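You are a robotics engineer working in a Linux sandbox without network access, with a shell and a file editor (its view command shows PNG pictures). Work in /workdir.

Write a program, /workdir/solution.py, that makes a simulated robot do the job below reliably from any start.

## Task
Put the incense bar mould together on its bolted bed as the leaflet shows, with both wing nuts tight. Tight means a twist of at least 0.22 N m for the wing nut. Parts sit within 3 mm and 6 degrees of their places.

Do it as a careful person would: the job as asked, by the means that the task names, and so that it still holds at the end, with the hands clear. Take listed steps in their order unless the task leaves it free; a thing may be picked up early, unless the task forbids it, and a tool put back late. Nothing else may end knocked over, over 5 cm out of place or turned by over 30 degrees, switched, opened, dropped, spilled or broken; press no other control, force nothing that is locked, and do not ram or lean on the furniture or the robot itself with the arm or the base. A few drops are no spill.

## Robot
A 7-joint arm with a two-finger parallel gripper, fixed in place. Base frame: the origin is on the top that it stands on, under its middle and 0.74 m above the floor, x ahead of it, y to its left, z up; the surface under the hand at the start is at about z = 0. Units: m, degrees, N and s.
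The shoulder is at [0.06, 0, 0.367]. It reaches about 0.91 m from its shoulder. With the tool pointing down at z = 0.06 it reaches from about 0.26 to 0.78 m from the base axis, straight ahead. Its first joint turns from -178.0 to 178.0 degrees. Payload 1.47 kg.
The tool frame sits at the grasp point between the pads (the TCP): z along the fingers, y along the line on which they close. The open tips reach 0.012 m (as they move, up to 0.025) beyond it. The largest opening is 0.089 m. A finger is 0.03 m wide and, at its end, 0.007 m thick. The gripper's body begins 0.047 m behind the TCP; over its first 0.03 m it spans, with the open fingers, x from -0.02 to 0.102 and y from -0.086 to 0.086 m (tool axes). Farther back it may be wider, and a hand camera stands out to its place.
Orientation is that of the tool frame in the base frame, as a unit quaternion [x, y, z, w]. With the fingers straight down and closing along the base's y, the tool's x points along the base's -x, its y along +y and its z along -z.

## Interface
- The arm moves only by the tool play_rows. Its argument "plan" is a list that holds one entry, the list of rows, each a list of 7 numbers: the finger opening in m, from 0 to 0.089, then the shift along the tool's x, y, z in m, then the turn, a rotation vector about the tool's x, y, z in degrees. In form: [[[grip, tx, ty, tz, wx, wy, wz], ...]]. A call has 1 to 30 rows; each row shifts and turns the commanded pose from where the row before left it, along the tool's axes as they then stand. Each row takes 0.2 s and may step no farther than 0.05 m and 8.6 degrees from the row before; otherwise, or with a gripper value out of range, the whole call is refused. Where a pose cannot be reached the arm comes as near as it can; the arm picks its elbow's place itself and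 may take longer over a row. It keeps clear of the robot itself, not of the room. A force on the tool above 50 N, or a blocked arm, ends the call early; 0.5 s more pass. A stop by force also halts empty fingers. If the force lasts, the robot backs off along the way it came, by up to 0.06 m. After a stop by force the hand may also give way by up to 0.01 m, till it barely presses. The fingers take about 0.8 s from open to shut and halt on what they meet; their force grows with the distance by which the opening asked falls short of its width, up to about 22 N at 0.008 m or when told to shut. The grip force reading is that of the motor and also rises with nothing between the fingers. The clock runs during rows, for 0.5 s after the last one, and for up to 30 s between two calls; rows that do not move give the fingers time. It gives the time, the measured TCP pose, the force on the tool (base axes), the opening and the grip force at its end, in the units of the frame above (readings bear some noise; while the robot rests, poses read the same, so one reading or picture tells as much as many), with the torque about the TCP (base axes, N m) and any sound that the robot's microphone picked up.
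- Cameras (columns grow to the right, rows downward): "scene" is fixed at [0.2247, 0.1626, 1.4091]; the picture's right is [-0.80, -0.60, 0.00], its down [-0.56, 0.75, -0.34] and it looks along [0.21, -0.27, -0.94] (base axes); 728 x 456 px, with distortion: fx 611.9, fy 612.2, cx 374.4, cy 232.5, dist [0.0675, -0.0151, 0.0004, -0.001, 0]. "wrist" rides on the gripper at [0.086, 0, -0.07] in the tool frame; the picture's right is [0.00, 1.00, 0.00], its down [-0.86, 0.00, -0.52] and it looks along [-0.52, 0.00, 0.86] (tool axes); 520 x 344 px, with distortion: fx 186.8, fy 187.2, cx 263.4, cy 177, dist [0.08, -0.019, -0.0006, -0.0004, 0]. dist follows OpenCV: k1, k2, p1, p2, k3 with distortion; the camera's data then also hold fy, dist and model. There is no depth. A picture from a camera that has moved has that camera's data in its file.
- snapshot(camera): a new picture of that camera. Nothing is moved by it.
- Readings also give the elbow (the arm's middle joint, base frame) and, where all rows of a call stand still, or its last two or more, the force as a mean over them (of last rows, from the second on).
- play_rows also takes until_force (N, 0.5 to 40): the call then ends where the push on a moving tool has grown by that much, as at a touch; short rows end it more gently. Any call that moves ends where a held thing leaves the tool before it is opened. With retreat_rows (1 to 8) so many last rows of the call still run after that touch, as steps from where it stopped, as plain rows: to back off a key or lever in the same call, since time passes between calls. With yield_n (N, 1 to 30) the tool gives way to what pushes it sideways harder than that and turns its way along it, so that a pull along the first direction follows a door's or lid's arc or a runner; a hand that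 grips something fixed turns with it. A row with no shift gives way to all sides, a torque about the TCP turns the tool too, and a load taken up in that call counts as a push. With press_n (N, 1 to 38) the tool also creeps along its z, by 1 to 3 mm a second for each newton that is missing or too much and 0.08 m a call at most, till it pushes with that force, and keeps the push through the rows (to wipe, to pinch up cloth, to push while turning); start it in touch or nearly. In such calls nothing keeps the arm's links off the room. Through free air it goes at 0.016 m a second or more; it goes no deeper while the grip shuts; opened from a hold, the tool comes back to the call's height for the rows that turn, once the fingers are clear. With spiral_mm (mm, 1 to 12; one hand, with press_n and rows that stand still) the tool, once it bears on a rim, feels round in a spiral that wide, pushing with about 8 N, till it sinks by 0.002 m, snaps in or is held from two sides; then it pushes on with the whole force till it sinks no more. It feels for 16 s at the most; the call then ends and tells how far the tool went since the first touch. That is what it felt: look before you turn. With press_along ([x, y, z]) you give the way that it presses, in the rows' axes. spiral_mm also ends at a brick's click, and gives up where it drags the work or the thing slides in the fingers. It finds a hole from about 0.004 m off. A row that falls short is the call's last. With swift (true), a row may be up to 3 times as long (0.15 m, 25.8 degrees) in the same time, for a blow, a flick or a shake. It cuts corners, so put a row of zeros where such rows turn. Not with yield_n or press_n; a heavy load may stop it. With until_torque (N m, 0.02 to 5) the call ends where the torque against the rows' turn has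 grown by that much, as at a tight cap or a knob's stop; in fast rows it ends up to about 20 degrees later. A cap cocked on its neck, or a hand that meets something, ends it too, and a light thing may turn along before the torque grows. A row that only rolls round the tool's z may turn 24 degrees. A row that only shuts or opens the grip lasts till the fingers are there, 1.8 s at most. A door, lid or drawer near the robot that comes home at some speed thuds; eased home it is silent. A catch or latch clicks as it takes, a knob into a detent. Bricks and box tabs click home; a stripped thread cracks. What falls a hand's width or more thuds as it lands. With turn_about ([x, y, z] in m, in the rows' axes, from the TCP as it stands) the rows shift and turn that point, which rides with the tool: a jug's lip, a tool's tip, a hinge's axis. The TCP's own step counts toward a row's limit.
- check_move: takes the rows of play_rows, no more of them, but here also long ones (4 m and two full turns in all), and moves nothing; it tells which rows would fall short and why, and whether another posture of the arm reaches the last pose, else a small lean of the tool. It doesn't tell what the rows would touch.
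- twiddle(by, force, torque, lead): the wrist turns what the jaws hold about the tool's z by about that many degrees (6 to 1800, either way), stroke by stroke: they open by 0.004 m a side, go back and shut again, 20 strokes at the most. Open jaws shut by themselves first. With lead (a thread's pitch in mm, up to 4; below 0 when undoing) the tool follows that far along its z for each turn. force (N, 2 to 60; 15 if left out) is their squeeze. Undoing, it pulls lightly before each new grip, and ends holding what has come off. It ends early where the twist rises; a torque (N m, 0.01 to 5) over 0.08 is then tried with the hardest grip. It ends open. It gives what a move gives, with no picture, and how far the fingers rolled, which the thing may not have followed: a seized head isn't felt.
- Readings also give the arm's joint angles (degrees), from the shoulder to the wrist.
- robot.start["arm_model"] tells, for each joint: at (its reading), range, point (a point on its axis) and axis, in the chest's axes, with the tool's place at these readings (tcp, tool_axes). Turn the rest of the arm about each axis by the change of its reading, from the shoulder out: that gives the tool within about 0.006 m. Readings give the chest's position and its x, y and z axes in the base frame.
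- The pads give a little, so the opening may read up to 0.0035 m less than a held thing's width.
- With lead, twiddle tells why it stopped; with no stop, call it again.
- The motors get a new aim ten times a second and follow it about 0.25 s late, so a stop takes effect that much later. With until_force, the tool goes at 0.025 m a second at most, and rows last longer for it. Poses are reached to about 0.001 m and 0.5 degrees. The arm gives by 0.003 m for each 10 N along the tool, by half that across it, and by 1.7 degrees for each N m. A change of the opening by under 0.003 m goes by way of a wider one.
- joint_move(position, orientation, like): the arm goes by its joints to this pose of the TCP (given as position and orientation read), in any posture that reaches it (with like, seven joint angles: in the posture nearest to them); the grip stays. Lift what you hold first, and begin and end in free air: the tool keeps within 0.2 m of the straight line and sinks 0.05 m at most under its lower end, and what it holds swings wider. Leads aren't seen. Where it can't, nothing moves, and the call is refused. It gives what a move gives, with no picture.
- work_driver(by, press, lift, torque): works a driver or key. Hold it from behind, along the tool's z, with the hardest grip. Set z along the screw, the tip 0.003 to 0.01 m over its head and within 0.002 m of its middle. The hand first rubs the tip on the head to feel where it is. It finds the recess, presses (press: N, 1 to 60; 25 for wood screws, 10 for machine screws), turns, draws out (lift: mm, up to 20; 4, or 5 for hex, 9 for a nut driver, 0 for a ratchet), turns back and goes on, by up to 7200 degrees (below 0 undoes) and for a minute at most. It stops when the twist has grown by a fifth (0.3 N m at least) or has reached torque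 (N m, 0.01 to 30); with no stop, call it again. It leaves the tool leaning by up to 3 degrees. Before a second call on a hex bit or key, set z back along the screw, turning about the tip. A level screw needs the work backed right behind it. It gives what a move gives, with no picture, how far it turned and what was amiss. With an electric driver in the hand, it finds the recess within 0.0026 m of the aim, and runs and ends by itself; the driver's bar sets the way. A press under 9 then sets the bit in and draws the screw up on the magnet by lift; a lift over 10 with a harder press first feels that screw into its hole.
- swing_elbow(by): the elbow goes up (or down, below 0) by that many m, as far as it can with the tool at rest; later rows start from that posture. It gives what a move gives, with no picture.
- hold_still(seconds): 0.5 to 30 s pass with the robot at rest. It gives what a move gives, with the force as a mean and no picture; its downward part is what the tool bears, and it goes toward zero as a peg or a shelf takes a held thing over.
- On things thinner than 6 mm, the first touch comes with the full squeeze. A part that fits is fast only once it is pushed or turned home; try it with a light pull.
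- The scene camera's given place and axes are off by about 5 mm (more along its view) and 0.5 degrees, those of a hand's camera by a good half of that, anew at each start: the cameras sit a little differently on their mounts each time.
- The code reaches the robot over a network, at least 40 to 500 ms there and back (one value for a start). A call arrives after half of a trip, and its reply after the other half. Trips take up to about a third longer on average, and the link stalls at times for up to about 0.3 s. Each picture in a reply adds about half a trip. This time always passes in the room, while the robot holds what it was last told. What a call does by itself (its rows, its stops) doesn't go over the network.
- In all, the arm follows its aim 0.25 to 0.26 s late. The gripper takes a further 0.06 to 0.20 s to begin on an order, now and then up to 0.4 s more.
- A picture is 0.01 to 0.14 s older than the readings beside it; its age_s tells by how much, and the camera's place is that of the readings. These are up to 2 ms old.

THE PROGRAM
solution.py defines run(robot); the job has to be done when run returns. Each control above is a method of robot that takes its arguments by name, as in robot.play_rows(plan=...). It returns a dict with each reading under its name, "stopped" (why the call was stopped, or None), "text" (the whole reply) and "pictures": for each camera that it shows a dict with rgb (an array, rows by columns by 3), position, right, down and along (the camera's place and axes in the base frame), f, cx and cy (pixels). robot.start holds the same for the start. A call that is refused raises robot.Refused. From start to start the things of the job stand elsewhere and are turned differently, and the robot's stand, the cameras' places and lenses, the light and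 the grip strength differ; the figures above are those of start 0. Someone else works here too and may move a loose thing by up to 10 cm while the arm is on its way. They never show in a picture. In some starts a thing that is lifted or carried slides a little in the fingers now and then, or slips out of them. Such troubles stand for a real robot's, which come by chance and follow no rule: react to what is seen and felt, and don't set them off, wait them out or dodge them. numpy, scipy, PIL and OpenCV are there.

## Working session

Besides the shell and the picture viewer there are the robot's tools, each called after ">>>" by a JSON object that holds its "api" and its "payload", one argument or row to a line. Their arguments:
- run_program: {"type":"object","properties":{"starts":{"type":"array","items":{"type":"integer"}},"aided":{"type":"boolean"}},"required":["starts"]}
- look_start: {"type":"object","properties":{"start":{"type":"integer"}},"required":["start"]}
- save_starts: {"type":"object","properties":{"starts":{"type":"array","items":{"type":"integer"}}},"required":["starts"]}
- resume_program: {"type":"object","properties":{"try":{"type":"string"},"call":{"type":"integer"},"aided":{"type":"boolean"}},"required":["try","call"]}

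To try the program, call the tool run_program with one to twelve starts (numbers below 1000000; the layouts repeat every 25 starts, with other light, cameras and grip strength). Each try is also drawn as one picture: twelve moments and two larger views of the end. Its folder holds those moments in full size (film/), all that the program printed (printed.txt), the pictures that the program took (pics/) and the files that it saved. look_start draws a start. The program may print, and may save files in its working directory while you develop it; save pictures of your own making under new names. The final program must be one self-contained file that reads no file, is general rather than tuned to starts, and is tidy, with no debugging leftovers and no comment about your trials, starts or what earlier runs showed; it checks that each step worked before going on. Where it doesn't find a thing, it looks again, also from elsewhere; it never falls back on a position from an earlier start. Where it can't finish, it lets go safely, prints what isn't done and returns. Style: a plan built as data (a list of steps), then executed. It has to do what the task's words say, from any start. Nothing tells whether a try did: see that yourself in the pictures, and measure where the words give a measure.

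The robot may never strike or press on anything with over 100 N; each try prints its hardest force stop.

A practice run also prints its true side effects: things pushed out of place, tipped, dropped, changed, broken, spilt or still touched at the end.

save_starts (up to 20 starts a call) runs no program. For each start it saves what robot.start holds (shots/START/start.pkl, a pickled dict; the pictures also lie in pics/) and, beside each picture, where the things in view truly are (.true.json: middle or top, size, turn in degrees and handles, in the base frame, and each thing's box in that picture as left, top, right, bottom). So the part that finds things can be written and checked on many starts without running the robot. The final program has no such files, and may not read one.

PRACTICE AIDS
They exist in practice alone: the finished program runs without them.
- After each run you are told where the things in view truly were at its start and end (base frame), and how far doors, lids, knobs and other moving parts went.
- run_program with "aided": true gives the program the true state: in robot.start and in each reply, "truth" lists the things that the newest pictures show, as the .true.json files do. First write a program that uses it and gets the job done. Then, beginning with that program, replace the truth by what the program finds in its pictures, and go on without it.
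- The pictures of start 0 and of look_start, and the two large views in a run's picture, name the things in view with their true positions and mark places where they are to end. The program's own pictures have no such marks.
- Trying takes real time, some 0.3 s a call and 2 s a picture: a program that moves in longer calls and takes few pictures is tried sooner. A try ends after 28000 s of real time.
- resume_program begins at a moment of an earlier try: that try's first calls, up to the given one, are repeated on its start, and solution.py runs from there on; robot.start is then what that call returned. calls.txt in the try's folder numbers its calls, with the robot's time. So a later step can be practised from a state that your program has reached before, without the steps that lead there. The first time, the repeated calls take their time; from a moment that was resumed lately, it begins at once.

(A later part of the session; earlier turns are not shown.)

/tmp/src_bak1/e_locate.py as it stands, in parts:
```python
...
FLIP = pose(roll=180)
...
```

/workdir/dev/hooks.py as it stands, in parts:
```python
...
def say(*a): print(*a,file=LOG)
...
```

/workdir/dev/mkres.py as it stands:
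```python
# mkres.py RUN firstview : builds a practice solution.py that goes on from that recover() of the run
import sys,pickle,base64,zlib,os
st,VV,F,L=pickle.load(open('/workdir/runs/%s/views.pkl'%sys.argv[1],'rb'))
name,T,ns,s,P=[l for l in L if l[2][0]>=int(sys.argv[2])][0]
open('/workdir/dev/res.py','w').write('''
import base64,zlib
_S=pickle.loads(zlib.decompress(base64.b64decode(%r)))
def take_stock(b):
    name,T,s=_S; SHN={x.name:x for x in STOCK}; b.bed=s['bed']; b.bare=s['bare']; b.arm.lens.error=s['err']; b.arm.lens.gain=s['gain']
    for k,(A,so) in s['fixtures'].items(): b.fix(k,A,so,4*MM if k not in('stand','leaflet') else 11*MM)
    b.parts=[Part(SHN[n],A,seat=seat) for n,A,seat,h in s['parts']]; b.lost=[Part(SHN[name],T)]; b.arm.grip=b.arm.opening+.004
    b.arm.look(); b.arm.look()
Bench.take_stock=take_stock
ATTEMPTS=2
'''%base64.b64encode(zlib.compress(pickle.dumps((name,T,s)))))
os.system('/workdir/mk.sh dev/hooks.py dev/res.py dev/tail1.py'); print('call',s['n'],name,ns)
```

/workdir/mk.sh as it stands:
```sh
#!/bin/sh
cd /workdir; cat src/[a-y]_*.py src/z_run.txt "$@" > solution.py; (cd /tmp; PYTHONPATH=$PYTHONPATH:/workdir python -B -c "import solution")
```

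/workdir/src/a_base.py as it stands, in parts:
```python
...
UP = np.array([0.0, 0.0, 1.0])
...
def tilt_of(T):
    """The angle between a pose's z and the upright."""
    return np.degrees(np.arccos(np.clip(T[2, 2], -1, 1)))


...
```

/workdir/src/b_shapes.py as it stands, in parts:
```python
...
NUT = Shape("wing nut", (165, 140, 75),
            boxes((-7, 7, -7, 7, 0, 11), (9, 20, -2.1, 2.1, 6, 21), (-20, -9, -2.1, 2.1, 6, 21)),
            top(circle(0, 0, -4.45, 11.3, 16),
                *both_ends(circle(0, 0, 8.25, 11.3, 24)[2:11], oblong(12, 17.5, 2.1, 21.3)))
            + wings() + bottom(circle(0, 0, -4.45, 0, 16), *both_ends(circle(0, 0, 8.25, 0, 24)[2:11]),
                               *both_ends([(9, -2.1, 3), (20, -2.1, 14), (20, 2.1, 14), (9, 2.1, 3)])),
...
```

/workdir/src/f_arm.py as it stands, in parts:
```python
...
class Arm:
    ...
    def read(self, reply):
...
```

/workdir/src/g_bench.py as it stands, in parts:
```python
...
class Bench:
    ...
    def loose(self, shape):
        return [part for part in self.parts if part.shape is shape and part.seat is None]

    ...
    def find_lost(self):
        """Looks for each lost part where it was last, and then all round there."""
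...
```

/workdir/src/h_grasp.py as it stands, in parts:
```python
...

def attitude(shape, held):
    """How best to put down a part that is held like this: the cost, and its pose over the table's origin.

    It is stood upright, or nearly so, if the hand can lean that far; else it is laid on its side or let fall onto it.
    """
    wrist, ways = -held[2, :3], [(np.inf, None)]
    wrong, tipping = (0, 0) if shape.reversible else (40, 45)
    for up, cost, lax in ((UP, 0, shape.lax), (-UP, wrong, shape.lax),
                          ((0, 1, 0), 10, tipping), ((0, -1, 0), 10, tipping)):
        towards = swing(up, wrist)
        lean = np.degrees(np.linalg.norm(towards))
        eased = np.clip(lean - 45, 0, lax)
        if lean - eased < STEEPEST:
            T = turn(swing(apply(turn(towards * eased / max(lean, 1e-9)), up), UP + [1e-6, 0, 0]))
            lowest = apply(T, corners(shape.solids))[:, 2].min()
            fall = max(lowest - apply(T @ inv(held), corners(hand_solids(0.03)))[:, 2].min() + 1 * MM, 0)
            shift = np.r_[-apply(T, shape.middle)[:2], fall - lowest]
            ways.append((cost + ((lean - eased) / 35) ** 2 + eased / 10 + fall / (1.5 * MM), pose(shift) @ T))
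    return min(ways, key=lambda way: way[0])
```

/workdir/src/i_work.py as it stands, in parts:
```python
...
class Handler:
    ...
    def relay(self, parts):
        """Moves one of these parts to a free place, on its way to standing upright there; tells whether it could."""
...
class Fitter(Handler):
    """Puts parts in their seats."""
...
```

```bash
cd /workdir; cat src/f_arm.py src/g_bench.py; cat dev/hooks.py dev/tail1.py
```

```text
# ---------------------------------------------------------------- the arm

WRIST_RADIUS = 0.065


def wrist_of(hand):
    """Where the arm's wrist is for this hand pose, with the elbow up, and the direction from it to the hand."""
    flange = hand[:3, 3] - 0.247 * hand[:3, 2]
    outward = (flange - SHOULDER) * [1, 1, 0]
    outward = outward - (outward @ hand[:3, 2]) * hand[:3, 2]
    outward /= np.linalg.norm(outward)
    return flange - 0.076 * outward, outward


def wrist_state(hand):
    """The distance from the shoulder to the wrist, and the last joint's angle."""
    wrist, outward = wrist_of(hand)
    return np.linalg.norm(wrist - SHOULDER), np.degrees(np.arctan2(-outward @ hand[:3, 1], outward @ hand[:3, 0]))


def strain(hand):
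    """0 for a pose that the arm reaches with ease, growing towards its limits and infinite beyond."""
    span, roll = wrist_state(hand)
    if not 0.148 < span < 0.642 or abs(roll) > 163:
        return np.inf
    return 60 * max(0.18 - span, span - 0.60, 0) + max(abs(roll) - 120, 0) / 20


def gaze(target, height, yaw, lean=0.0):
    """The hand pose from which the camera, at this height, shows the target clear of the fingers."""
    hand = hand_pose((0, 0, 0), yaw, lean)
    ray = hand[:3, :3] @ [-0.3, 0, 1]
    hand[:3, 3] = target + ray * (height - target[2]) / ray[2] - (hand @ MOUNT)[:3, 3]
    return hand


def overhead(target, height):
    """A gaze with the camera's side away from the robot, leaning as the distance needs."""
    radius = np.linalg.norm(target[:2] - SHOULDER[:2])
    return gaze(target, height, azimuth(pose(target)), np.interp(radius, [0.15, 0.35, 0.55, 0.8], [-5, 15, 20, 38]))


def azimuth(T):
    return np.degrees(np.arctan2(T[1, 3] - SHOULDER[1], T[0, 3] - SHOULDER[0]))


def polar(hand):
    """A hand pose as seen from the shoulder: radius, azimuth, height, yaw, and its lean as a rotation vector."""
    local = pose(yaw=-azimuth(hand)) @ hand
    lean = swing(-UP, local[:3, 2])
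    radius = np.linalg.norm(hand[:2, 3] - SHOULDER[:2])
    return np.r_[radius, azimuth(hand), hand[2, 3], yaw_of(turn(-lean) @ local), lean]


def aloft(hand):
    """A pose in the free air over the bench, with the bearing and the roll of this one."""
    _, bearing, _, yaw, *_ = polar(hand)
    return pose(SHOULDER * [1, 1, 0], bearing) @ hand_pose((0.42, 0, 0.33), yaw)


def sweep(A, B, fineness=1):
    """Poses from A to B round the shoulder, turning the way that the last joint's range allows."""
    def cartesian(v):
        turned = motion(np.r_[v[0], 0, v[2], v[4:]]) @ hand_pose((0, 0, 0), v[3])
        return pose(SHOULDER * [1, 1, 0], v[1]) @ turned

    a, b = polar(A), polar(B)
    change = abs(b - a)
    length = np.linalg.norm([change[0], max(a[0], b[0]) * np.radians(change[1]), change[2]])
    leaning = np.linalg.norm(change[4:]) + np.radians(change[1]) * max(np.linalg.norm(a[4:]), np.linalg.norm(b[4:]))
    angle = abs(b[1] + b[3] - a[1] - a[3]) + np.degrees(leaning)
    count = fineness * int(np.ceil(max(length / 0.035, angle / 7.5, 1)))
    return [cartesian(a + (b - a) * k / count) for k in range(1, count + 1)]


def line(A, B, step=0.03, angle=8.0):
    """Poses on the straight way from A to B."""
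    v = as_motion(inv(A) @ B)
    count = int(np.ceil(max(np.linalg.norm(v[:3]) / step, np.degrees(np.linalg.norm(v[3:])) / angle, 1)))
    return [A @ motion(v * k / count) for k in range(1, count + 1)]


class Arm:
    """Moves the hand through absolute poses, and keeps the newest readings."""

    def __init__(self, robot):
        self.robot = robot
        self.lens = Lens()
        self.grip = WIDEST
        self.holding = 0.0      # the width of what the fingers carry
        self.bias = np.zeros(3)
        self.looks = 0
        self.read(robot.start)

    def read(self, reply):
        self.reply = reply
        self.hand = np.eye(4)
        self.hand[:3, :3] = Rotation.from_quat(reply["orientation"]).as_matrix()
        self.hand[:3, 3] = reply["position"] + self.bias
        self.opening = reply["width"]
        self.force, self.torque = np.array(reply["ft_force"]), np.array(reply["ft_torque"])
        return reply.get("stopped")

    def call(self, control, **arguments):
        try:
            return getattr(self.robot, control)(**arguments)
        except self.robot.Refused as refusal:
            raise Setback(f"the robot refused a move ({refusal})") from refusal

    def play(self, rows, **options):
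        """Plays rows of steps with the present grip; gives the reason if they were stopped."""
        for first in range(0, len(rows), 30):
            plan = [[self.grip, *map(float, row)] for row in rows[first:first + 30]]
            stopped = self.read(self.call("play_rows", plan=[plan], **options))
            if self.holding and self.opening < max(self.holding - 4 * MM, 1.5 * MM):
                self.holding = 0.0
                raise Setback("the part has slipped in the fingers or out of them")
            if stopped:
                return stopped
        return None

    def follow(self, poses, rest=0, **options):
        steps = [as_motion(inv(a) @ b) for a, b in zip([self.hand] + poses, poses)]
        rows = [np.r_[v[:3], np.degrees(v[3:])] for v in steps] + [np.zeros(6)] * rest
        return self.play(rows, **options)

    def move(self, goal, step=0.03, **options):
        return self.follow(line(self.hand, goal, step), **options)

    def lift(self, dz, step=0.02, **options):
        return self.move(raised(self.hand, dz), step, **options)

    def settle(self, goal, point=(0, 0, 0)):
        """Brings a point of the hand to its goal, short of a touch. The arm stops on a grid, so steps are whole."""
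        for _ in range(4):
            angles = np.degrees(as_motion(inv(self.hand) @ goal)[3:])
            angles = np.where(abs(angles) > 0.33, np.round(angles * 2) / 2, 0)
            aim = self.hand @ turn(np.radians(angles))
            shift = (apply(goal, point) - apply(aim, point)) / MM
            shift = np.where(abs(shift) > [0.6, 0.6, 1.2], np.round(shift), 0)
            if not (angles.any() or shift.any()) or np.linalg.norm(self.force) > 4:
                return
            if self.move(pose(shift * MM) @ aim, step=0.01, rest=1):
                raise Setback("the hand met something")

    def set_grip(self, opening):
        self.grip, self.holding = float(np.clip(opening, 0.0, WIDEST)), 0.0
        self.play([np.zeros(6)] * 2)

    def unfold(self, goal):
        """Goes to goal by the joints, into the posture with the elbow up."""
        like = [azimuth(goal), 0.0, 0.0, 125.0, 0.0, 45.0, wrist_state(goal)[1]]
        self.read(self.call("joint_move", position=goal[:3, 3].tolist(), like=[float(q) for q in like],
                            orientation=Rotation.from_matrix(goal[:3, :3]).as_quat().tolist()))

    def look(self):
        """A new picture. Its camera data also tell the hand's pose more finely than the readings."""
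        view = View(self.call("snapshot", camera="wrist")["pictures"]["wrist"], self.lens, self.opening)
        self.looks += 1
        self.bias += (view.hand[:3, 3] - self.reply["position"] - self.bias) / min(self.looks, 8)
        self.hand = view.hand.copy()
        return view


# ---------------------------------------------------------------- the bench

STOCK = {LINER: 1, COMB: 2, WALL: 4, RAMMER: 3, BAR: 1, NUT: 2}
STATIONS = [(0, 0), (-0.25, 0), (0.28, 0), (-0.25, -0.14), (0, -0.14), (0.33, -0.14),
            (0.3, 0.15), (0, 0.15), (-0.2, 0.1)]    # places to look at, in the bed's frame
SURE = 0.8              # the match from which a fit is believed without more ado
CELL = 4 * MM
PLAN_VIEW = np.moveaxis(np.mgrid[-0.6:1.2:CELL, -1.0:1.0:CELL, 0:1], 0, -1)[:, :, 0]


def cells(points):
    """The indices of these points in a plan view of the table."""
    index = np.round((points[..., :2] - PLAN_VIEW[0, 0, :2]) / CELL).astype(int)
    return tuple(np.moveaxis(np.clip(index, 0, np.array(PLAN_VIEW.shape[:2]) - 1), -1, 0))


@dataclass(eq=False)
class Part:
    shape: Shape
    pose: np.ndarray
    fallen: bool = False
    views: list = field(default_factory=list)   # if it lies anyhow: the pictures that tell how
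    seat: np.ndarray = None     # its seat, once it is in it
    held: np.ndarray = None     # its pose in the hand, while it is held
    gripped: np.ndarray = None  # the same, when the fingers shut


def overlap(shape, A, B):
    """Whether two parts of this shape would share more room than they do by touching."""
    return np.mean(depth_in(shape.solids, apply(inv(A) @ B, shape.skin * [1, 0, 1])) < 0.5 * MM) > 0.15


def gaps(solids, T, clouds):
    """The gaps between boxes at the pose T and the table, and then each of these clouds of points."""
    tips = corners(solids)
    low, high = tips.min(axis=0) - 0.01, tips.max(axis=0) + 0.01
    found = [apply(T, tips)[:, 2].min()]
    for points in clouds:
        points = (points - T[:3, 3]) @ T[:3, :3]
        points = points[((points > low) & (points < high)).all(axis=1)]
        if len(points):
            found.append(depth_in(solids, points).min())
    return np.array(found)


def clear_of_stand(hand, body):
    """The hand's pose, moved outwards until these points of it can rise past the stand's plate."""
    for shift in np.arange(0, 0.16, 0.01):
        moved = pose(pose(yaw=azimuth(hand))[:3, 0] * shift) @ hand
        points = apply(moved, body)
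        if not ((points > STAND[0, 0] - [0.004, 0.004, 1]) & (points < STAND[0, 1] + 0.004)).all(axis=1).any():
            break
    return moved


def over_roof(route, body, roof):
    """Hand poses along this route that keep these points of the hand over the roof; they rise once and sink once."""
    way = route[:1] + [T for a, b in itertools.pairwise(route) for T in sweep(a, b, 3)]
    planned = np.array([T[2, 3] for T in way])
    ball = np.vstack([circle(0, 0, np.cos(a), -np.sin(a)) for a in (0.3, 0.7, 1.1, 1.5)]) * WRIST_RADIUS
    bodies = (np.vstack([apply(T, body), wrist_of(T)[0] + ball]) for T in way)
    need = planned + [(roof[cells(points)] - points[:, 2]).max() for points in bodies]
    need = np.maximum(ndimage.maximum_filter1d(need, 7), planned)
    heights = np.minimum(np.maximum.accumulate(need), np.maximum.accumulate(need[::-1])[::-1])
    return [raised(T, dz) for T, dz in zip(way, heights - planned)][::3]


class Bench:
    """What is known of the bed and the things around it, and the way through them."""

    def __init__(self, arm):
        self.arm = arm
        self.bed = None
        self.parts = []
        self.lost = []          # parts that are no longer where they were
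        self.phantoms = []      # poses at which a part seemed to lie, but did not
        self.bare = np.zeros(PLAN_VIEW.shape[:2], bool)
        self.rng = np.random.default_rng(0)
        self.fixtures = {}
        self.fix("stand", pose(), STAND, 10 * MM)

    def fix(self, name, T, solids, pitch=4 * MM):
        self.fixtures[name] = (T, solids, apply(T, skin(solids, pitch)))

    def things(self, skip=None):
        """(pose, boxes, points on their surface) of all that is known to stand on the table."""
        parts = [(part.pose, part.shape.solids, apply(part.pose, part.shape.skin))
                 for part in self.parts if part is not skip]
        return [*self.fixtures.values(), *parts]

    def clouds(self, T, skip=None, radius=0.36):
        """The surface points of each thing, as far as they are near this pose."""
        near = [points[np.linalg.norm(points - T[:3, 3], axis=1) < radius] for *_, points in self.things(skip)]
        return [points for points in near if len(points)]

    def screens(self, T, skip=None):
        """The things that may hide a part at this pose."""
        near = [other for other in self.parts if other is not skip and distance(other.pose, T) < 0.2]
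        return [(self.bed, POSTS)] + [(other.pose, other.shape.solids) for other in near]

    def relief(self, skip=None):
        """A plan view of how high things stand."""
        points = np.vstack([points for *_, points in self.things(skip)])
        heights = np.zeros(PLAN_VIEW.shape[:2], np.float32)
        np.maximum.at(heights, cells(points), points[:, 2])
        return heights

    def loose(self, shape):
        return [part for part in self.parts if part.shape is shape and part.seat is None]

    def on_bed(self, part):
        """Whether some of this part lies over the place of the mould."""
        x, y, _ = abs(apply(inv(self.bed) @ part.pose, part.shape.skin)).T
        return bool(((x < 0.11) & (y < 0.04)).any())

    def neighbours(self, part):
        """The loose parts that may keep the fingers from this one."""
        points = apply(part.pose, part.shape.skin)
        return [other for other in self.parts if other is not part and other.seat is None
                and depth_in(other.shape.solids, apply(inv(other.pose), points)).min() < 0.025]

    def lose(self, part, phantom=False):
        self.parts.remove(part)
        self.lost.append(part)
        self.phantoms += [part.pose] * phantom

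    # moving about

    def travel(self, goal, load=None, down=True):
        """Takes the hand to the goal, or over it, as low as the things on the way allow.

        A load may come in lengthwise, if that keeps it lower than the straight way does.
        """
        arm = self.arm
        body = skin(hand_solids(max(arm.grip, arm.opening)), 8 * MM)
        if load:
            body = np.vstack([body, apply(load.held, load.shape.skin)])
        disc = cv2.getStructuringElement(cv2.MORPH_ELLIPSE, (7, 7))
        roof = np.maximum(cv2.dilate(self.relief(load), disc), 22 * MM) + 11 * MM
        first, last = clear_of_stand(arm.hand, body), clear_of_stand(goal, body)
        routes = [[first, last]]
        if load:
            ahead = (last @ load.held)[:3, 0] * [1, 1, 0] * (load.shape.size[0] / 2 + 0.035)
            vias = [clear_of_stand(pose(side * ahead) @ last, body) for side in (1, -1)]
            routes += [[first, via, last] for via in vias if strain(via) < np.inf]
        way = min((over_roof(route, body, roof) for route in routes),
                  key=lambda way: sum(T[2, 3] ** 2 for T in way))
        stops = [first] * 2 * bool(distance(arm.hand, first)) + way[:1] * 2 * bool(distance(first, way[0])) + way[1:]
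        if not down or distance(way[-1], goal) < 1 * MM:
            goal = way[-1]
        else:
            stops += [way[-1]] + [last] * 2 * bool(distance(last, goal)) + [goal]
        poses = [T for a, b in zip([arm.hand] + stops, stops) for T in line(a, b, 0.02 if load else 0.036)]
        stopped = arm.follow(poses, rest=1)
        if not stopped and distance(arm.hand, goal) > 6 * MM:
            stopped = arm.move(goal, rest=1)
        exact = distance(arm.hand, goal) < 6 * MM and angle_between(arm.hand, goal) < 3
        if stopped and "robot's body" not in stopped or (down or load) and not exact:
            raise Setback(f"the hand did not get there ({stopped or 'out of reach'})")

    def approach(self, goal, down=True):
        """Takes the empty hand there by way of the free air, where the arm sets its straying elbow upright again."""
        self.travel(aloft(self.arm.hand), down=False)
        if self.arm.hand[2, 3] > 0.25:
            self.arm.unfold(aloft(goal))
        self.travel(goal, down=down)

    def view_of(self, point, height=0.40):
        self.approach(overhead(point, height), down=False)
        return self.arm.look()

    # finding things

    def find_bed(self):
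        """Looks round from high up until two pictures agree on the bed; gives the pictures."""
        arm = self.arm
        arm.lift(max(0.38 - arm.hand[2, 3], 0))
        rounds = itertools.product((0.41, 0.55, 0.3), (-20, 35, -45, 60, 10, -80, 95))
        for count, (radius, bearing) in enumerate(rounds):
            goal = overhead(apply(pose(SHOULDER * [1, 1, 0], bearing), (radius, 0, 0)), 0.48)
            if count == 0:
                arm.unfold(goal)
            arm.follow(sweep(arm.hand, goal), rest=1)
            first = arm.look()
            guess = spot_bed(first)
            if guess is not None:
                arm.follow(sweep(arm.hand, overhead(guess[:3, 3], 0.41)), rest=1)
                second = arm.look()
                self.bed = spot_bed(second)
                if self.bed is not None and distance(self.bed, guess) < 0.02:
                    return [first, second]
        raise Setback("the bed is not to be seen")

    def find_leaflet(self, views):
        """Adds the leaflet, which is tall enough to be in the arm's way. It is sought along both sides of the bed."""
        guesses = [self.bed @ pose(yaw=yaw) @ pose((0, y, 0)) for yaw in (0, 180) for y in np.arange(0.16, 0.3, 0.015)]
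        guesses += [found.pose for view in views for found in detect(LEAFLET, view, 2)]
        fits = [fit(LEAFLET, T, views, reach=5) for T in guesses]
        best = max(fits, key=lambda found: found.match * (found.seen > 0.3))
        if best.match > 0.5 and best.seen > 0.3:
            self.fix("leaflet", best.pose, LEAFLET.solids + np.array([[-8], [8]]) * MM, 11 * MM)

    def take_stock(self):
        """Finds the bed, the leaflet and the parts, and calibrates the camera on the bed."""
        arm, lens = self.arm, self.arm.lens
        views = self.find_bed()
        table = apply(self.bed, [(x * MM, y * MM, 0) for x in range(-200, 200, 10) for y in range(-200, 200, 10)])
        lens.gain = 100 / np.median(sample(views[1].raw, views[1].project(table)), axis=0)
        views += [self.view_of(apply(self.bed, (x, y, 0))) for x, y in STATIONS[1:3]]
        self.bed, _ = calibrate(views, self.bed, lens)
        self.find_leaflet(views)
        close = []
        for bearing, height in ((130, 0.26), (45, 0.22), (-45, 0.3), (-130, 0.24)):
            self.travel(gaze(self.bed[:3, 3], height, azimuth(self.bed) + bearing), down=False)
            close.append(arm.look())
        self.bed, misfit = calibrate(views + close, self.bed, lens)
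        if misfit > 0.6:
            raise Setback("the pictures do not agree on the bed")
        self.fix("plate", self.bed, PLATE)
        self.fix("posts", self.bed, POSTS)
        for view in views + close:
            colours, pixels = colours_at(view, view.project(PLAN_VIEW)), view.project(PLAN_VIEW)
            grey = (np.ptp(colours, axis=2) < 14) & (abs(colours.mean(axis=2) - 100) < 30)
            self.bare |= grey & view.in_frame(pixels, 35)
        for shape in STOCK:
            self.gather(shape, views[1:])
        self.add_supports()

    def is_new(self, shape, T):
        """Whether a part at this pose would be on the bench, and none of those that are known."""
        known = [part for part in self.parts if part.shape is shape]
        x, y, _ = apply(inv(self.bed), T[:3, 3])
        return (len(known) < STOCK[shape] and -0.44 < x < 0.55 and abs(y) < 0.4
                and not any(overlap(shape, part.pose, T) for part in known))

    def gather(self, shape, views):
        """Adds the upright parts of this shape that the pictures show."""
        fits = [found for view in views for found in detect(shape, view, STOCK[shape] + 2)]
        for found in sorted(fits, key=lambda found: -found.match - 0.2 * found.seen):
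            if found.match > SURE and found.seen > 0.6 and self.is_new(shape, found.pose):
                self.parts.append(Part(shape, found.pose))

    def add_supports(self):
        """Adds the liner's rest and the rack, which are known by the parts that stand on them."""
        liners, walls, rammers = ([part.pose for part in self.loose(shape) if part.pose[2, 3] > 4 * MM]
                                  for shape in (LINER, WALL, RAMMER))
        if liners:
            self.fix("rest", liners[0], REST)
        if walls:
            floor = pose(np.mean(walls, axis=0)[:3, 3] * [1, 1, 0], yaw_of(walls[0]))
            left, right = (self.bare[cells(apply(floor, circle(0, y, 0.04, 0)))].mean() for y in (0.125, -0.125))
            side = sum((inv(floor) @ T)[1, 3] for T in rammers) or round(right - left)
            self.fix("rack", floor, rack_solids(-66 if side > 0 else -183, 66 if side < 0 else 183))

    def look_round(self, point, height):
        """Pictures of this place from the left, from the robot's side and from the right."""
        views = []
        for bearing, lean in ((80, -3), (0, 32), (-80, -3)):
            bearing += azimuth(pose(point))
            ways = [(abs(yaw) / 20 + abs(tip) / 8, gaze(point, height, bearing + yaw, lean + tip))
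                    for yaw in (0, 20, -20, 40, -40) for tip in (0, 10, -10, -20, -35)]
            go = self.travel if views else self.approach
            go(min(ways, key=lambda way: way[0] + min(strain(way[1]), 99))[1], down=False)
            views.append(self.arm.look())
        return views

    def appraise(self, shape, T, views):
        """Fits a part that seems to lie at T; gives how credible that is, and the part."""
        screens = self.screens(T)
        found = fit(shape, plainest(shape, T), views, ANYHOW, 2.5, screens)
        part, merit = Part(shape, rested(shape, plainest(shape, found.pose)), True, list(views)), found.match
        if shape is NUT:    # it is small and often lies in shade, so its hue tells as much as its edges
            merit = (merit + brass_fit(found.pose, views, screens)) / 2
        level = min(np.array([0, 12, 18]) * MM, key=lambda level: abs(level - found.pose[2, 3]))
        if tilt_of(found.pose) < 15 and abs(level - found.pose[2, 3]) < 3 * MM:
            upright = fit(shape, pose((*found.pose[:2, 3], level), yaw_of(found.pose)), views, ON_TABLE, 2.5, screens)
            if upright.match > found.match - 0.04 and angle_between(upright.pose, found.pose) * shape.size[0] < 0.6:
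                part = Part(shape, upright.pose, True)
        doubts = sum(distance(T, part.pose) < 8 * MM and angle_between(T, part.pose) < 20 for T in self.phantoms)
        merit -= absurdity(shape, part.pose, self.things()) + max(0.7 - found.seen, 0) + 0.15 * doubts
        return merit * self.is_new(shape, part.pose), part

    def recover(self, shape, expected, height=0.28):
        """Looks for a part that lies anyhow near this pose; tells whether one was found."""
        views = self.look_round(apply(expected, shape.middle) * [1, 1, 0] + [0, 0, 0.025], height)
        for part in self.loose(shape):
            found = fit(shape, part.pose, views, ANYHOW if part.views else ON_TABLE, 5, self.screens(part.pose, part))
            if found.match > SURE and found.seen > 0.6:
                part.pose = rested(shape, found.pose)
        guesses = likely_poses(shape, views, self.parts, expected, self.rng)
        merit, part = max((self.appraise(shape, T, views) for T in guesses), key=lambda pair: pair[0])
        if merit > 0.55:
            self.parts.append(part)
        return merit > 0.55

    def find_lost(self):
        """Looks for each lost part where it was last, and then all round there."""
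        while self.lost:
            part = self.lost[-1]
            for x, y, height in [(0, 0, 0.28), (0, 0, 0.2), *circle(0, 0, 0.12, 0.25, 5)[1:]]:
                if self.recover(part.shape, pose((x, y, 0)) @ part.pose, height):
                    break
            self.lost.remove(part)

    def search(self, shape):
        """Looks from one place after another until a loose part of this shape is known."""
        for anyhow, (x, y) in itertools.product((False, True), STATIONS):
            if self.loose(shape):
                return
            place = self.bed @ pose((x, y, 0))
            self.recover(shape, place) if anyhow else self.gather(shape, [self.view_of(place[:3, 3])])
        if not self.loose(shape):
            raise Impasse(f"no {shape.name} is to be seen")
import pickle,time as _t,traceback,os,sys
LOG=open('log.txt','w',buffering=1); VIEWS=[]; NCALL=[0]; TRUTH=[None]; LOCS=[]
np.set_printoptions(precision=1,suppress=True,linewidth=200)
def say(*a): print(*a,file=LOG)
_print=print
def print(*a,**k):
    _print(*a,**k) if 'file' in k or 'Stopped' in a[0] or 'Traceback' in a[0] else 0
    if 'file' not in k: _print('PRINT #%d'%NCALL[0],*a,file=LOG)
def fm(T): 
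    v=as_motion(T); return '%s %s'%(np.round(v[:3]*1000,1),np.round(np.degrees(v[3:]),1))
class Spy:
    def __init__(s,r): s.r=r; s.start=r.start; s.Refused=r.Refused
    def __getattr__(s,n):
        def f(**k):
            o=getattr(s.r,n)(**k); NCALL[0]+=1
            if 'truth' in o: TRUTH[0]=o['truth']
            if 'position' in o:
                snd=[l for l in o['text'].split('\n') if l.split(':')[0] not in ('time_s','position','orientation','ft_force','ft_torque','width','finger_force','joint angles','elbow','chest position','chest axes',"joints allow a turn about the tool's z of") and not l.startswith('ft_')]
                rows=np.array(k['plan'][0]) if 'plan' in k else np.zeros((1,7))
                say('  #%d t%.0f %s n%d d%s r%s'%(NCALL[0],o['time_s'],n[:4],len(rows),np.round(rows[:,1:4].sum(0)*1000,1),np.round(rows[:,4:].sum(0),1)),{a:b for a,b in k.items() if a not in('plan','position','orientation','like')} or '',
                    'p',np.round(np.array(o['position'])*1000,1),'F',o['ft_force'],'T',o['ft_torque'],'w%.1f'%(o['width']*1000),'J',np.round(o['joint angles']).astype(int),*[l[:150] for l in snd])
            return o
        return f
_look=Arm.look
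def look(s):
    v=_look(s); v.n=NCALL[0]; VIEWS.append((NCALL[0],v.raw.astype(np.uint8),v.given,v.focus,v.centre,v.dist,v.opening,TRUTH[0])); return v
Arm.look=look
FITS=[]
_fit=fit
def note(who,shape,views,T,f):
    say('  fit',who,shape.name,[v.n for v in views],'m%.2f s%.2f'%(f.match,f.seen),'moved',fm(inv(T)@f.pose))
    FITS.append((who,shape.name,[v.n for v in views],T,f.pose,f.match,f.seen))
def fit(shape,T,views,*a,**k):
    f=_fit(shape,T,views,*a,**k); who=sys._getframe(1).f_code.co_name; who=sys._getframe(2).f_code.co_name if who=='<genexpr>' else who
    if who.startswith('check_'): note(who,shape,views,T,f)
    return f
_fit_held=fit_held
def fit_held(shape,T,view):
    f=_fit_held(shape,T,view); note('check_hold',shape,[view],T,f); return f
def state(bench):
    arm=bench.arm
    return dict(bed=bench.bed,fixtures={k:v[:2] for k,v in bench.fixtures.items()},bare=bench.bare,parts=[(p.shape.name,p.pose,p.seat,p.held) for p in bench.parts],err=arm.lens.error,gain=arm.lens.gain,n=NCALL[0])
_recover=Bench.recover
MERITS=[]
_appraise=Bench.appraise
def appraise(s,*a):
    r=_appraise(s,*a); MERITS.append(r[0]); return r
Bench.appraise=appraise
def recover(s,shape,T,*a):
    st=state(s); n=NCALL[0]; t=_t.process_time(); MERITS.clear(); r=_recover(s,shape,T,*a); p=s.parts[-1]
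    LOCS.append((shape.name,T,[v[0] for v in VIEWS if v[0]>n],st,p.pose if r else None))
    say('recover',shape.name,np.round(T[:3,3]*1000),LOCS[-1][2],r,'m%.2f'%max(MERITS),'cpu %.0f'%(_t.process_time()-t),*([np.round(apply(inv(s.bed),p.pose[:3,3])*1000),'up',np.round(p.pose[2,:3],1),'snap' if not p.views else '',true_of(p)] if r else []))
    return r
Bench.recover=recover
def trace(cls,*names):
    for n in names:
        def mk(n,g):
            def f(s,*a,**k):
                if n=='relay' and not a[0]: return False
                say(n,*[x.name if isinstance(x,Shape) else x.shape.name for x in a if isinstance(x,(Shape,Part))]); t=_t.process_time()
                if n=='grip': H=a[0].pose@a[1].hand; say('  at',np.round(a[0].pose[:3,3]*1000),'grasp',fm(a[1].hand),'w%.0f+%.0f'%(a[1].width*1000,a[1].spare*1000),'lean %.0f'%lean_of(H),'span/roll',np.round(np.multiply(wrist_state(H),[1000,1])))
                r=g(s,*a,**k)
                if n=='choose': say('  drop',r and r[3]*1000,'cpu %.1f'%(_t.process_time()-t))
                elif isinstance(r,(bool,np.bool_)): say('  ->',n,r)
                return r
            return f
        if hasattr(cls,n): setattr(cls,n,mk(n,getattr(cls,n)))
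def dump(bench): pickle.dump((state(bench),VIEWS,FITS,LOCS),open('views.pkl','wb'))
trace(Fitter,'choose','fit_part','fit_nut','grip','insert','enter','lower','let_go','check_seat','start_nut','tighten','relay','topple','put_down','regroup','feels_seated','drag')
TN={'liner':'mould liner','wall':'mould wall'}
def true_of(part,T=None):
    T=part.pose if T is None else T
    c=apply(T,[0,0,part.shape.size[2]/2]); ts=[t for t in TRUTH[0] or [] if t['name']==TN.get(part.shape.name,part.shape.name)]
    if not ts: return ''
    t=min(ts,key=lambda t:np.linalg.norm(t['centre']-c))
    return 'TRUE-belief %s tilt %s (belief %.1f)'%(np.round(T[:3,:3].T@(t['centre']-c)*1000,1),t.get('tilt'),tilt_of(T))
def after(name):
    g=getattr(Fitter,name)
    def f(s,part,*a):
        r=g(s,part,*a); say('   ',name,true_of(part,None if part.held is None else s.arm.hand@part.held)); return r
    setattr(Fitter,name,f)
after('check_hold'); after('check_seat')
_run=run; BENCH=[]
_init=Bench.__init__
def init(s,*a): _init(s,*a); BENCH.append(s)
Bench.__init__=init
def run(robot):
    try: _run(Spy(robot))
    except Exception: print(traceback.format_exc())
    finally: dump(BENCH[0])
```

```bash
cd /workdir; python dev/mkres.py 022_start40 612; cat dev/lg.sh; cat dev/t38.py; cat dev/sm.py
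```

```text
call 608 wing nut [612, 614, 616]
#!/bin/sh
# lg.sh RUN from to [J]  (call numbers)
awk -v a=$2 -v b=$3 '/^  #/{n=substr($1,2)+0} n>=a&&n<=b' /workdir/runs/$1/log.txt | { [ -z "$4" ] && sed 's/ J \[[^]]*\]//' || sed 's/ T \[[^]]*\]//'; } | sed 's/mean force.*//; s/ d\[0. 0. 0.\]//; s/ r\[[-0. ]*\]//; s/{.until_force.: \([0-9]*\)}/UF\1/; s/; the commanded.*//; s/the force on the tool changed.*/TOUCH/; s/ play//; s/stops so far: [0-9]*//; s/approached as far as the arm can//; s/  */ /g' | cut -c1-200
from dd import *
import time
for run,n in (('022_start39',1263),('023_start47',379),('024_start46',609)):
    st,V,F=load_run(run); name,T,ns,s,P=[l for l in st['locs'] if l[2][0]==n][0]
    b=bench_of(s); part=Part(NUT,P,True); b.parts.append(part); h=Handler(None,b); B=inv(b.bed)
    for k in range(2):
        t=time.time(); w=h.way_to_drag(part)
        print(run,'%.0fs'%(time.time()-t),np.round(apply(B@P,np.array([(20,0,17),(-20,0,17),(0,0,5)])*MM)*1000).tolist(),w and (np.round(apply(B@w[0],(0,0,tip_depth(0)))*1000),np.round((B@w[0])[:3,2],2),np.round((B@w[0])[:3,0],1),np.round(B[:3,:3]@w[1]*1000),w[2]),flush=True)
        if w: h.failed.append(pose(w[1])@w[0])
import sys,glob,re,numpy as np
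for f in sorted(glob.glob(f'/workdir/runs/{sys.argv[1]}*/log.txt')):
    t=open(f).read(); out=[]; n=0; J=[]; Fm=(0,0)
    for l in t.split('\n'):
        m=re.match(r'  #(\d+) t(\d+).* F (\[[^]]*\]).* J \[([^]]*)\]',l)
        if m: n=int(m[1]); T=m[2]; J.append([int(x) for x in m[4].split()]); Fm=max(Fm,(round(float(np.linalg.norm(eval(m[3])))),n))
        if l.startswith('FORCED'): out.append('\n   DROP '+' '.join(l.split()[2:-2]))
        elif l.startswith('PRINT') and 'forced' not in l and 'Done' not in l: out.append('\n     #%d '%n+l.split(' ',2)[2][:110].replace('Setback: ','')+'')
        elif l.startswith('recover'):
            m=re.search(r'(True|False) m(-?[\d.]+)',l); k=re.search(r'TRUE-belief (\[[^]]*\]) tilt (\S+) \(belief ([\d.]+)',l)
            e=np.linalg.norm([float(x) for x in k[1][1:-1].split()]) if k else 0
            out.append('[%s%s%s]'%('t'+k[2] if k else 'NOT' if m[1]=='False' else '?',' m'+m[2] if float(m[2])<.8 else '',' ERR%.0f#%d'%(e,n) if e>3.5 else ''))
        elif l.split(' ')[0] in('relay','topple','drag') : out.append(l[:3])
        elif '-> enter False' in l or '-> lower False' in l: out.append(l.split()[1]+'F#%d'%n)
        elif 'Traceback' in l: out.append(t[t.index('Traceback'):][-600:])
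    o2=[]; key=lambda x:re.sub(r'#\d+','',x)
    for x in out:
        if len(o2)>1 and key(x)==key(o2[-1])==key(o2[-2]) or sum(key(y)==key(x) for y in o2)>(2 if '#' in x and 'F#' not in x else 9 if 'F#' in x else 25): continue
        o2.append(x)
    out=o2; J=np.array(J[3:])
    print(f.split('/')[3],'done',t.count('Done:'),'t',T,'calls',n,'maxJ3',abs(J[:,2]).max(),'J5',abs(J[:,4]).max(),'Fmax',Fm,' '.join(out))
```

>>> {"api": "resume_program", "payload": {
  "try": "022_start40",
  "call": 608,
  "aided": true
}}

```text
start 40: the program ran to its end; ended at 1716 s after 203 calls; force stops 0; side effects: none; picture: runs/025_start40/film.png
truly, at the start (base frame, m): mould liner middle [0.168, -0.345, 0.017], turned 176.0 degrees; end comb middle [0.354, -0.117, 0.015], turned -79.0 degrees; end comb middle [0.17, -0.142, 0.015], turned -152.0 degrees; mould wall middle [0.689, -0.093, 0.023], turned 177.0 degrees; mould wall middle [0.688, -0.124, 0.023], turned 177.0 degrees; mould wall middle [0.686, -0.155, 0.023], turned 177.0 degrees; mould wall middle [0.684, -0.186, 0.023], turned 177.0 degrees; rammer middle [0.682, -0.224, 0.032], turned 177.0 degrees; rammer middle [0.68, -0.264, 0.032], turned 177.0 degrees; rammer middle [0.678, -0.304, 0.032], turned 177.0 degrees; press bar middle [0.092, -0.201, 0.006], turned -179.0 degrees; wing nut middle [0.442, -0.348, 0.011], turned -36.0 degrees; wing nut middle [0.333, -0.376, 0.011], turned 76.0 degrees; mould leaflet middle [0.435, -0.534, 0.133], turned 180.0 degrees
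truly, at the end (base frame, m): mould liner middle [0.435, -0.22, 0.015], turned 0.0 degrees; end comb middle [0.53, -0.22, 0.033], turned -1.0 degrees; end comb middle [0.208, -0.204, 0.012], turned -65.0 degrees; mould wall middle [0.433, -0.211, 0.033], turned 180.0 degrees; mould wall middle [0.434, -0.228, 0.033], turned 180.0 degrees; mould wall middle [0.583, -0.197, 0.002], turned -89.0 degrees; mould wall middle [0.433, -0.191, 0.033], turned 178.0 degrees; rammer middle [0.415, -0.239, 0.053], turned 180.0 degrees; rammer middle [0.46, -0.201, 0.059], turned -180.0 degrees; rammer middle [0.434, -0.22, 0.042], turned 180.0 degrees; press bar middle [0.194, -0.272, 0.006], turned 104.0 degrees; wing nut middle [0.435, -0.276, 0.099], turned 54.0 degrees; wing nut middle [0.435, -0.164, 0.099], turned 79.0 degrees; mould leaflet middle [0.435, -0.534, 0.133], turned 180.0 degrees; parts rack middle [0.683, -0.197, 0.009], turned 177.0 degrees; liner rest middle [0.168, -0.345, 0.007], turned 176.0 degrees
truly, parts that move: brown mailer right inner wall turns from 90 (shut) to 0 (open) degrees: -0 at the start, -0 to -0 on the way, -0 at the end; brown mailer right wall top turns from 90 (shut) to 0 (open) degrees: -0 at the start, -0 to -0 on the way, -0 at the end
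```

```bash
cd /workdir; python dev/sm.py 025; grep -v '^  #' runs/025_start40/log.txt | cut -c1-200 | head -70; python dev/sm.py 022_start40
```

```text
025_start40 done 13 t 1715 calls 203 maxJ3 35 J5 23 Fmax (7, 49) [t0] rel [t0 m0.78] rel [t0]
recover wing nut [ 329. -225.   61.] [6, 8, 10] True m0.98 cpu 10 [-145.  -63.   -1.] up [ 0. -0.  1.] snap TRUE-belief [0.4 0.5 0.5] tilt 0 (belief 0.0)
PRINT #10 Done: liner on the pins.
PRINT #10 Done: first end comb, teeth inwards.
PRINT #10 Done: second end comb, teeth inwards.
PRINT #10 Done: first wall in its slots.
PRINT #10 Done: second wall in its slots.
PRINT #10 Done: third wall in its slots.
PRINT #10 Done: fourth wall in its slots.
PRINT #10 Done: first rammer between the walls.
PRINT #10 Done: second rammer between the walls.
PRINT #10 Done: third rammer between the walls.
PRINT #10 Done: press bar on the studs.
choose
  drop None cpu 0.0
relay
grip wing nut
  at [ 289. -283.    0.] grasp [-12.    0.   37.7] [180.   0.   0.] w4+12 lean 0 span/roll [288.  10.]
  fit check_place wing nut [14] m0.95 s1.00 moved [-0.3 -0.  -0. ] [0.  0.  0.4]
  fit check_place wing nut [14] m0.95 s1.00 moved [-0.3 -0.  -0. ] [0.  0.  0.4]
  fit check_place wing nut [16] m0.77 s0.98 moved [-0.2 -0.1 -0. ] [ 0.  -0.   0.5]
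  fit check_place wing nut [16] m0.77 s0.98 moved [-0.2 -0.1 -0. ] [ 0.  -0.   0.5]
put_down wing nut
let_go wing nut
  -> relay True
recover wing nut [ 235. -245.   12.] [29, 31, 33] True m0.78 cpu 10 [-199.  -26.   11.] up [0. 0. 1.] snap TRUE-belief [0.7 0.9 0.5] tilt 0 (belief 0.0)
choose
  drop 0.0 cpu 0.0
grip wing nut
  at [ 236. -246.   12.] grasp [ 0.   0.  38.2] [180.   0.   0.] w4+14 lean 0 span/roll [237.   6.]
  fit check_place wing nut [37] m0.87 s0.98 moved [-0.7 -0.  -0. ] [-0. -0.  0.]
  fit check_place wing nut [37] m0.87 s0.98 moved [-0.7 -0.  -0. ] [-0. -0.  0.]
  fit check_place wing nut [39] m0.79 s0.98 moved [-0.2 -0.3 -0. ] [ 0. -0.  0.]
  fit check_place wing nut [39] m0.79 s0.98 moved [-0.2 -0.3 -0. ] [ 0. -0.  0.]
start_nut wing nut
tighten
  -> tighten True
check_seat wing nut
  fit check_seat wing nut [104, 106] m0.92 s1.00 moved [-0.5 -0.  -0.7] [ 0.6 -0.6  1.1]
    check_seat TRUE-belief [1.1 0.9 1. ] tilt 0 (belief 0.9)
PRINT #106 Done: first wing nut, tight.
choose
  drop None cpu 0.0
choose
  drop None cpu 0.0
relay
grip wing nut
  at [ 442. -348.    0.] grasp [-6.   0.  37.7] [  0. 180.   0.] w4+12 lean 0 span/roll [454.  -6.]
  fit check_place wing nut [110] m0.92 s0.98 moved [ 1.2  0.5 -0. ] [-0.   0.  -0.1]
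  fit check_place wing nut [110] m0.92 s0.98 moved [ 0.2  0.5 -0. ] [-0.   0.  -0.1]
  fit check_place wing nut [112] m0.80 s0.98 moved [ 0.1  0.  -0. ] [-0.   0.   0.7]
  fit check_place wing nut [112] m0.80 s0.98 moved [ 0.1  0.  -0. ] [-0.   0.   0.7]
put_down wing nut
let_go wing nut
  -> relay True
recover wing nut [ 535. -368.   -0.] [127, 129, 131] True m0.98 cpu 9 [ 101. -149.   -1.] up [ 0. -0.  1.] snap TRUE-belief [-1.  -0.   0.5] tilt 0 (belief 0.0)
choose
  drop 0.0 cpu 0.0
grip wing nut
  at [ 535. -368.    0.] grasp [-0.  -0.  38.2] [  0. 180.   0.] w4+14 lean 0 span/roll [532.   2.]
  fit check_place wing nut [135] m0.93 s0.98 moved [ 0.3  0.2 -0. ] [-0.   0.   0.8]
  fit check_place wing nut [135] m0.93 s0.98 moved [ 0.3  0.2 -0. ] [-0.   0.   0.8]
  fit check_place wing nut [137] m0.82 s0.98 moved [ 0.2  0.5 -0. ] [-0.   0.  -0.5]
  fit check_place wing nut [137] m0.82 s0.98 moved [ 0.2  0.5 -0. ] [-0.   0.  -0.5]
start_nut wing nut
tighten
  -> tighten True
check_seat wing nut
  fit check_seat wing nut [199, 201] m0.97 s1.00 moved [ 0.  -0.3  0.3] [0.1 0.5 1.5]
    check_seat TRUE-belief [ 0.   1.1 -0.1] tilt 0 (belief 0.5)
PRINT #201 Done: second wing nut, tight.
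022_start40 done 11 t 3526 calls 1537 maxJ3 79 J5 57 Fmax (4, 76) enterF#67 
     #88 the end comb is not where it was. [t0] 
     #109 the part has slipped in the fingers or out of them. [t0] 
   DROP wall [t14] 
   DROP wall [t90] rel 
     #257 the fingers met something beside the wall. rel [t90] rel top [t180] 
   DROP rammer [t18] 
   DROP press bar [t0] enterF#514 
   DROP wing nut [t0] 
   DROP wing nut [t0] rel [t0] 
   DROP wing nut [t180] rel [t180] rel [?] rel [?] rel [t180] rel [?] rel 
     #756 the wing nut does not come to stand upright. [t180] rel [t180] rel [?] rel 
     #829 the part has slipped in the fingers or out of them. [t180] rel [t180] rel [t180] rel [?] rel [?] rel [t180] rel 
     #983 the wing nut does not come to stand upright. [t180] rel [t180] rel [t180] rel [t180 m0.79] rel [?] rel 
     #1110 the part has slipped in the fingers or out of them. [t180] rel [t180] rel [?] [t180] [t180] [?] 
     #1266 the wing nut does not come to stand upright. [t180] [?] [?] [t180] [t180] [?] [t180] [?] [t180] 
     #1534 Stopped, since there were too many setbacks. Not done: first wing nut, tight; second wing nut, tight.
```

View /workdir/runs/025_start40/film.png

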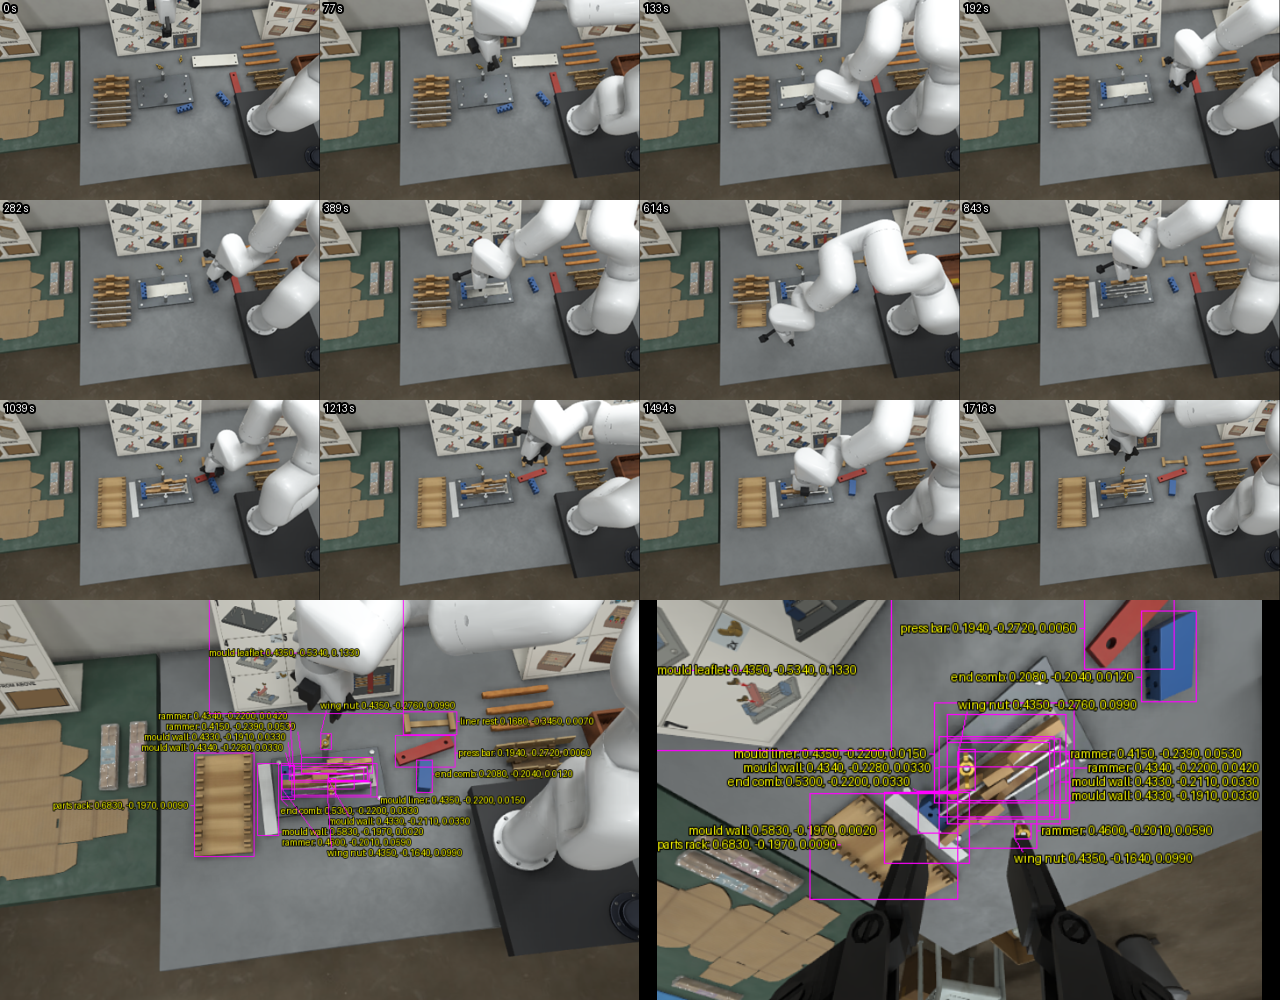

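```bash
cd /workdir; cat dev/force.py dev/nutstress.py; cat dev/ed.py; python - <<'E'
s=open('/workdir/src/h_grasp.py').read()
a=s[s.index('def attitude'):].replace('def attitude','def att_flip').replace('(UP, 0, shape.lax), (-UP, wrong','(-UP, 0, shape.lax), (UP, wrong')
open('/workdir/dev/flip.py','w').write(a+'''
_att=attitude; FLIP=[False]
def attitude(shape,held): return (att_flip if FLIP[0] else _att)(shape,held)
def flip(self):
    b=self.bench; b.find_lost(); FLIP[0]=True
    for k in range(7):
        b.find_lost(); nuts=b.loose(NUT); n=max(nuts,key=lambda p:(p.fallen,tilt_of(p.pose)))
        say('FLIPPING',round(tilt_of(n.pose)))
        if tilt_of(n.pose)>150: break
        self.relay([n])
    FLIP[0]=False; say('FORCED x flipped %d x x'%tilt_of(n.pose))
_fill=Fitter.fill; FL=set()
def fill(self,step):
    if step.title not in FL: flip(self); FL.add(step.title)
    _fill(self,step)
Fitter.fill=fill
PLAN=PLAN[-2:]
''')
E
./mk.sh dev/hooks.py dev/flip.py dev/tail1.py
```

```text
# practice only: lets go of carried parts now and then
_travel=Bench.travel; FORCED={}
def travel(s,goal,load=None,down=True):
    arm=s.arm
    if not hasattr(s,'frng'): s.frng=np.random.default_rng(int(VIEWS[0][1].sum()))
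    if load is None or sys._getframe(1).f_code.co_name not in ('insert','start_nut') or FORCED.get(load.shape.name,0)>=FMAX.get(load.shape.name,1) or s.frng.random()>FP or distance(arm.hand,goal)<.03:
        return _travel(s,goal,load,down)
    FORCED[load.shape.name]=FORCED.get(load.shape.name,0)+1
    def follow(poses,rest=0,**o):
        steps=[as_motion(inv(a)@b) for a,b in zip([arm.hand]+poses,poses)]
        n=int(s.frng.uniform(FLO,1.02)*len(steps)); n=min(n,len(steps)-1); say('FORCED DROP',load.shape.name,n,len(steps))
        rows=[[0. if i<n else min(arm.opening+.008,.089),*map(float,v[:3]),*map(float,np.degrees(v[3:]))] for i,v in enumerate(steps)][:n+2]
        for k in range(0,len(rows),30): arm.read(arm.call('play_rows',plan=[rows[k:k+30]]))
        arm.grip=rows[-1][0]; arm.holding=0; arm.play([np.zeros(6)]*2)
        load.pose,load.held=arm.hand@load.held,None; s.lose(load)
        raise Setback('forced drop')
    arm.follow=follow
    try: _travel(s,goal,load,down)
    finally: del arm.follow
Bench.travel=travel
FP=.5; FLO=.1; FMAX={'wall':2,'rammer':1,'wing nut':3}
FP=1.; FLO=.7; FMAX={'liner':0,'end comb':0,'wall':0,'rammer':0,'press bar':0,'wing nut':7}; ATTEMPTS=16
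def sub(p,a,b):
    p='/workdir/src/'+p; s=open(p).read(); assert s.count(a)==1,(p,a[:60],s.count(a)); open(p,'w').write(s.replace(a,b))
def cut(p,a,b,new):
    p='/workdir/src/'+p; s=open(p).read(); i=s.index(a); j=s.index(b,i) if b else len(s); open(p,'w').write(s[:i]+new+s[j:])
A,B,C,D,L,F,G,H,W,Z='a_base.py b_shapes.py c_view.py d_fit.py e_locate.py f_arm.py g_bench.py h_grasp.py i_work.py z_run.txt'.split()
```

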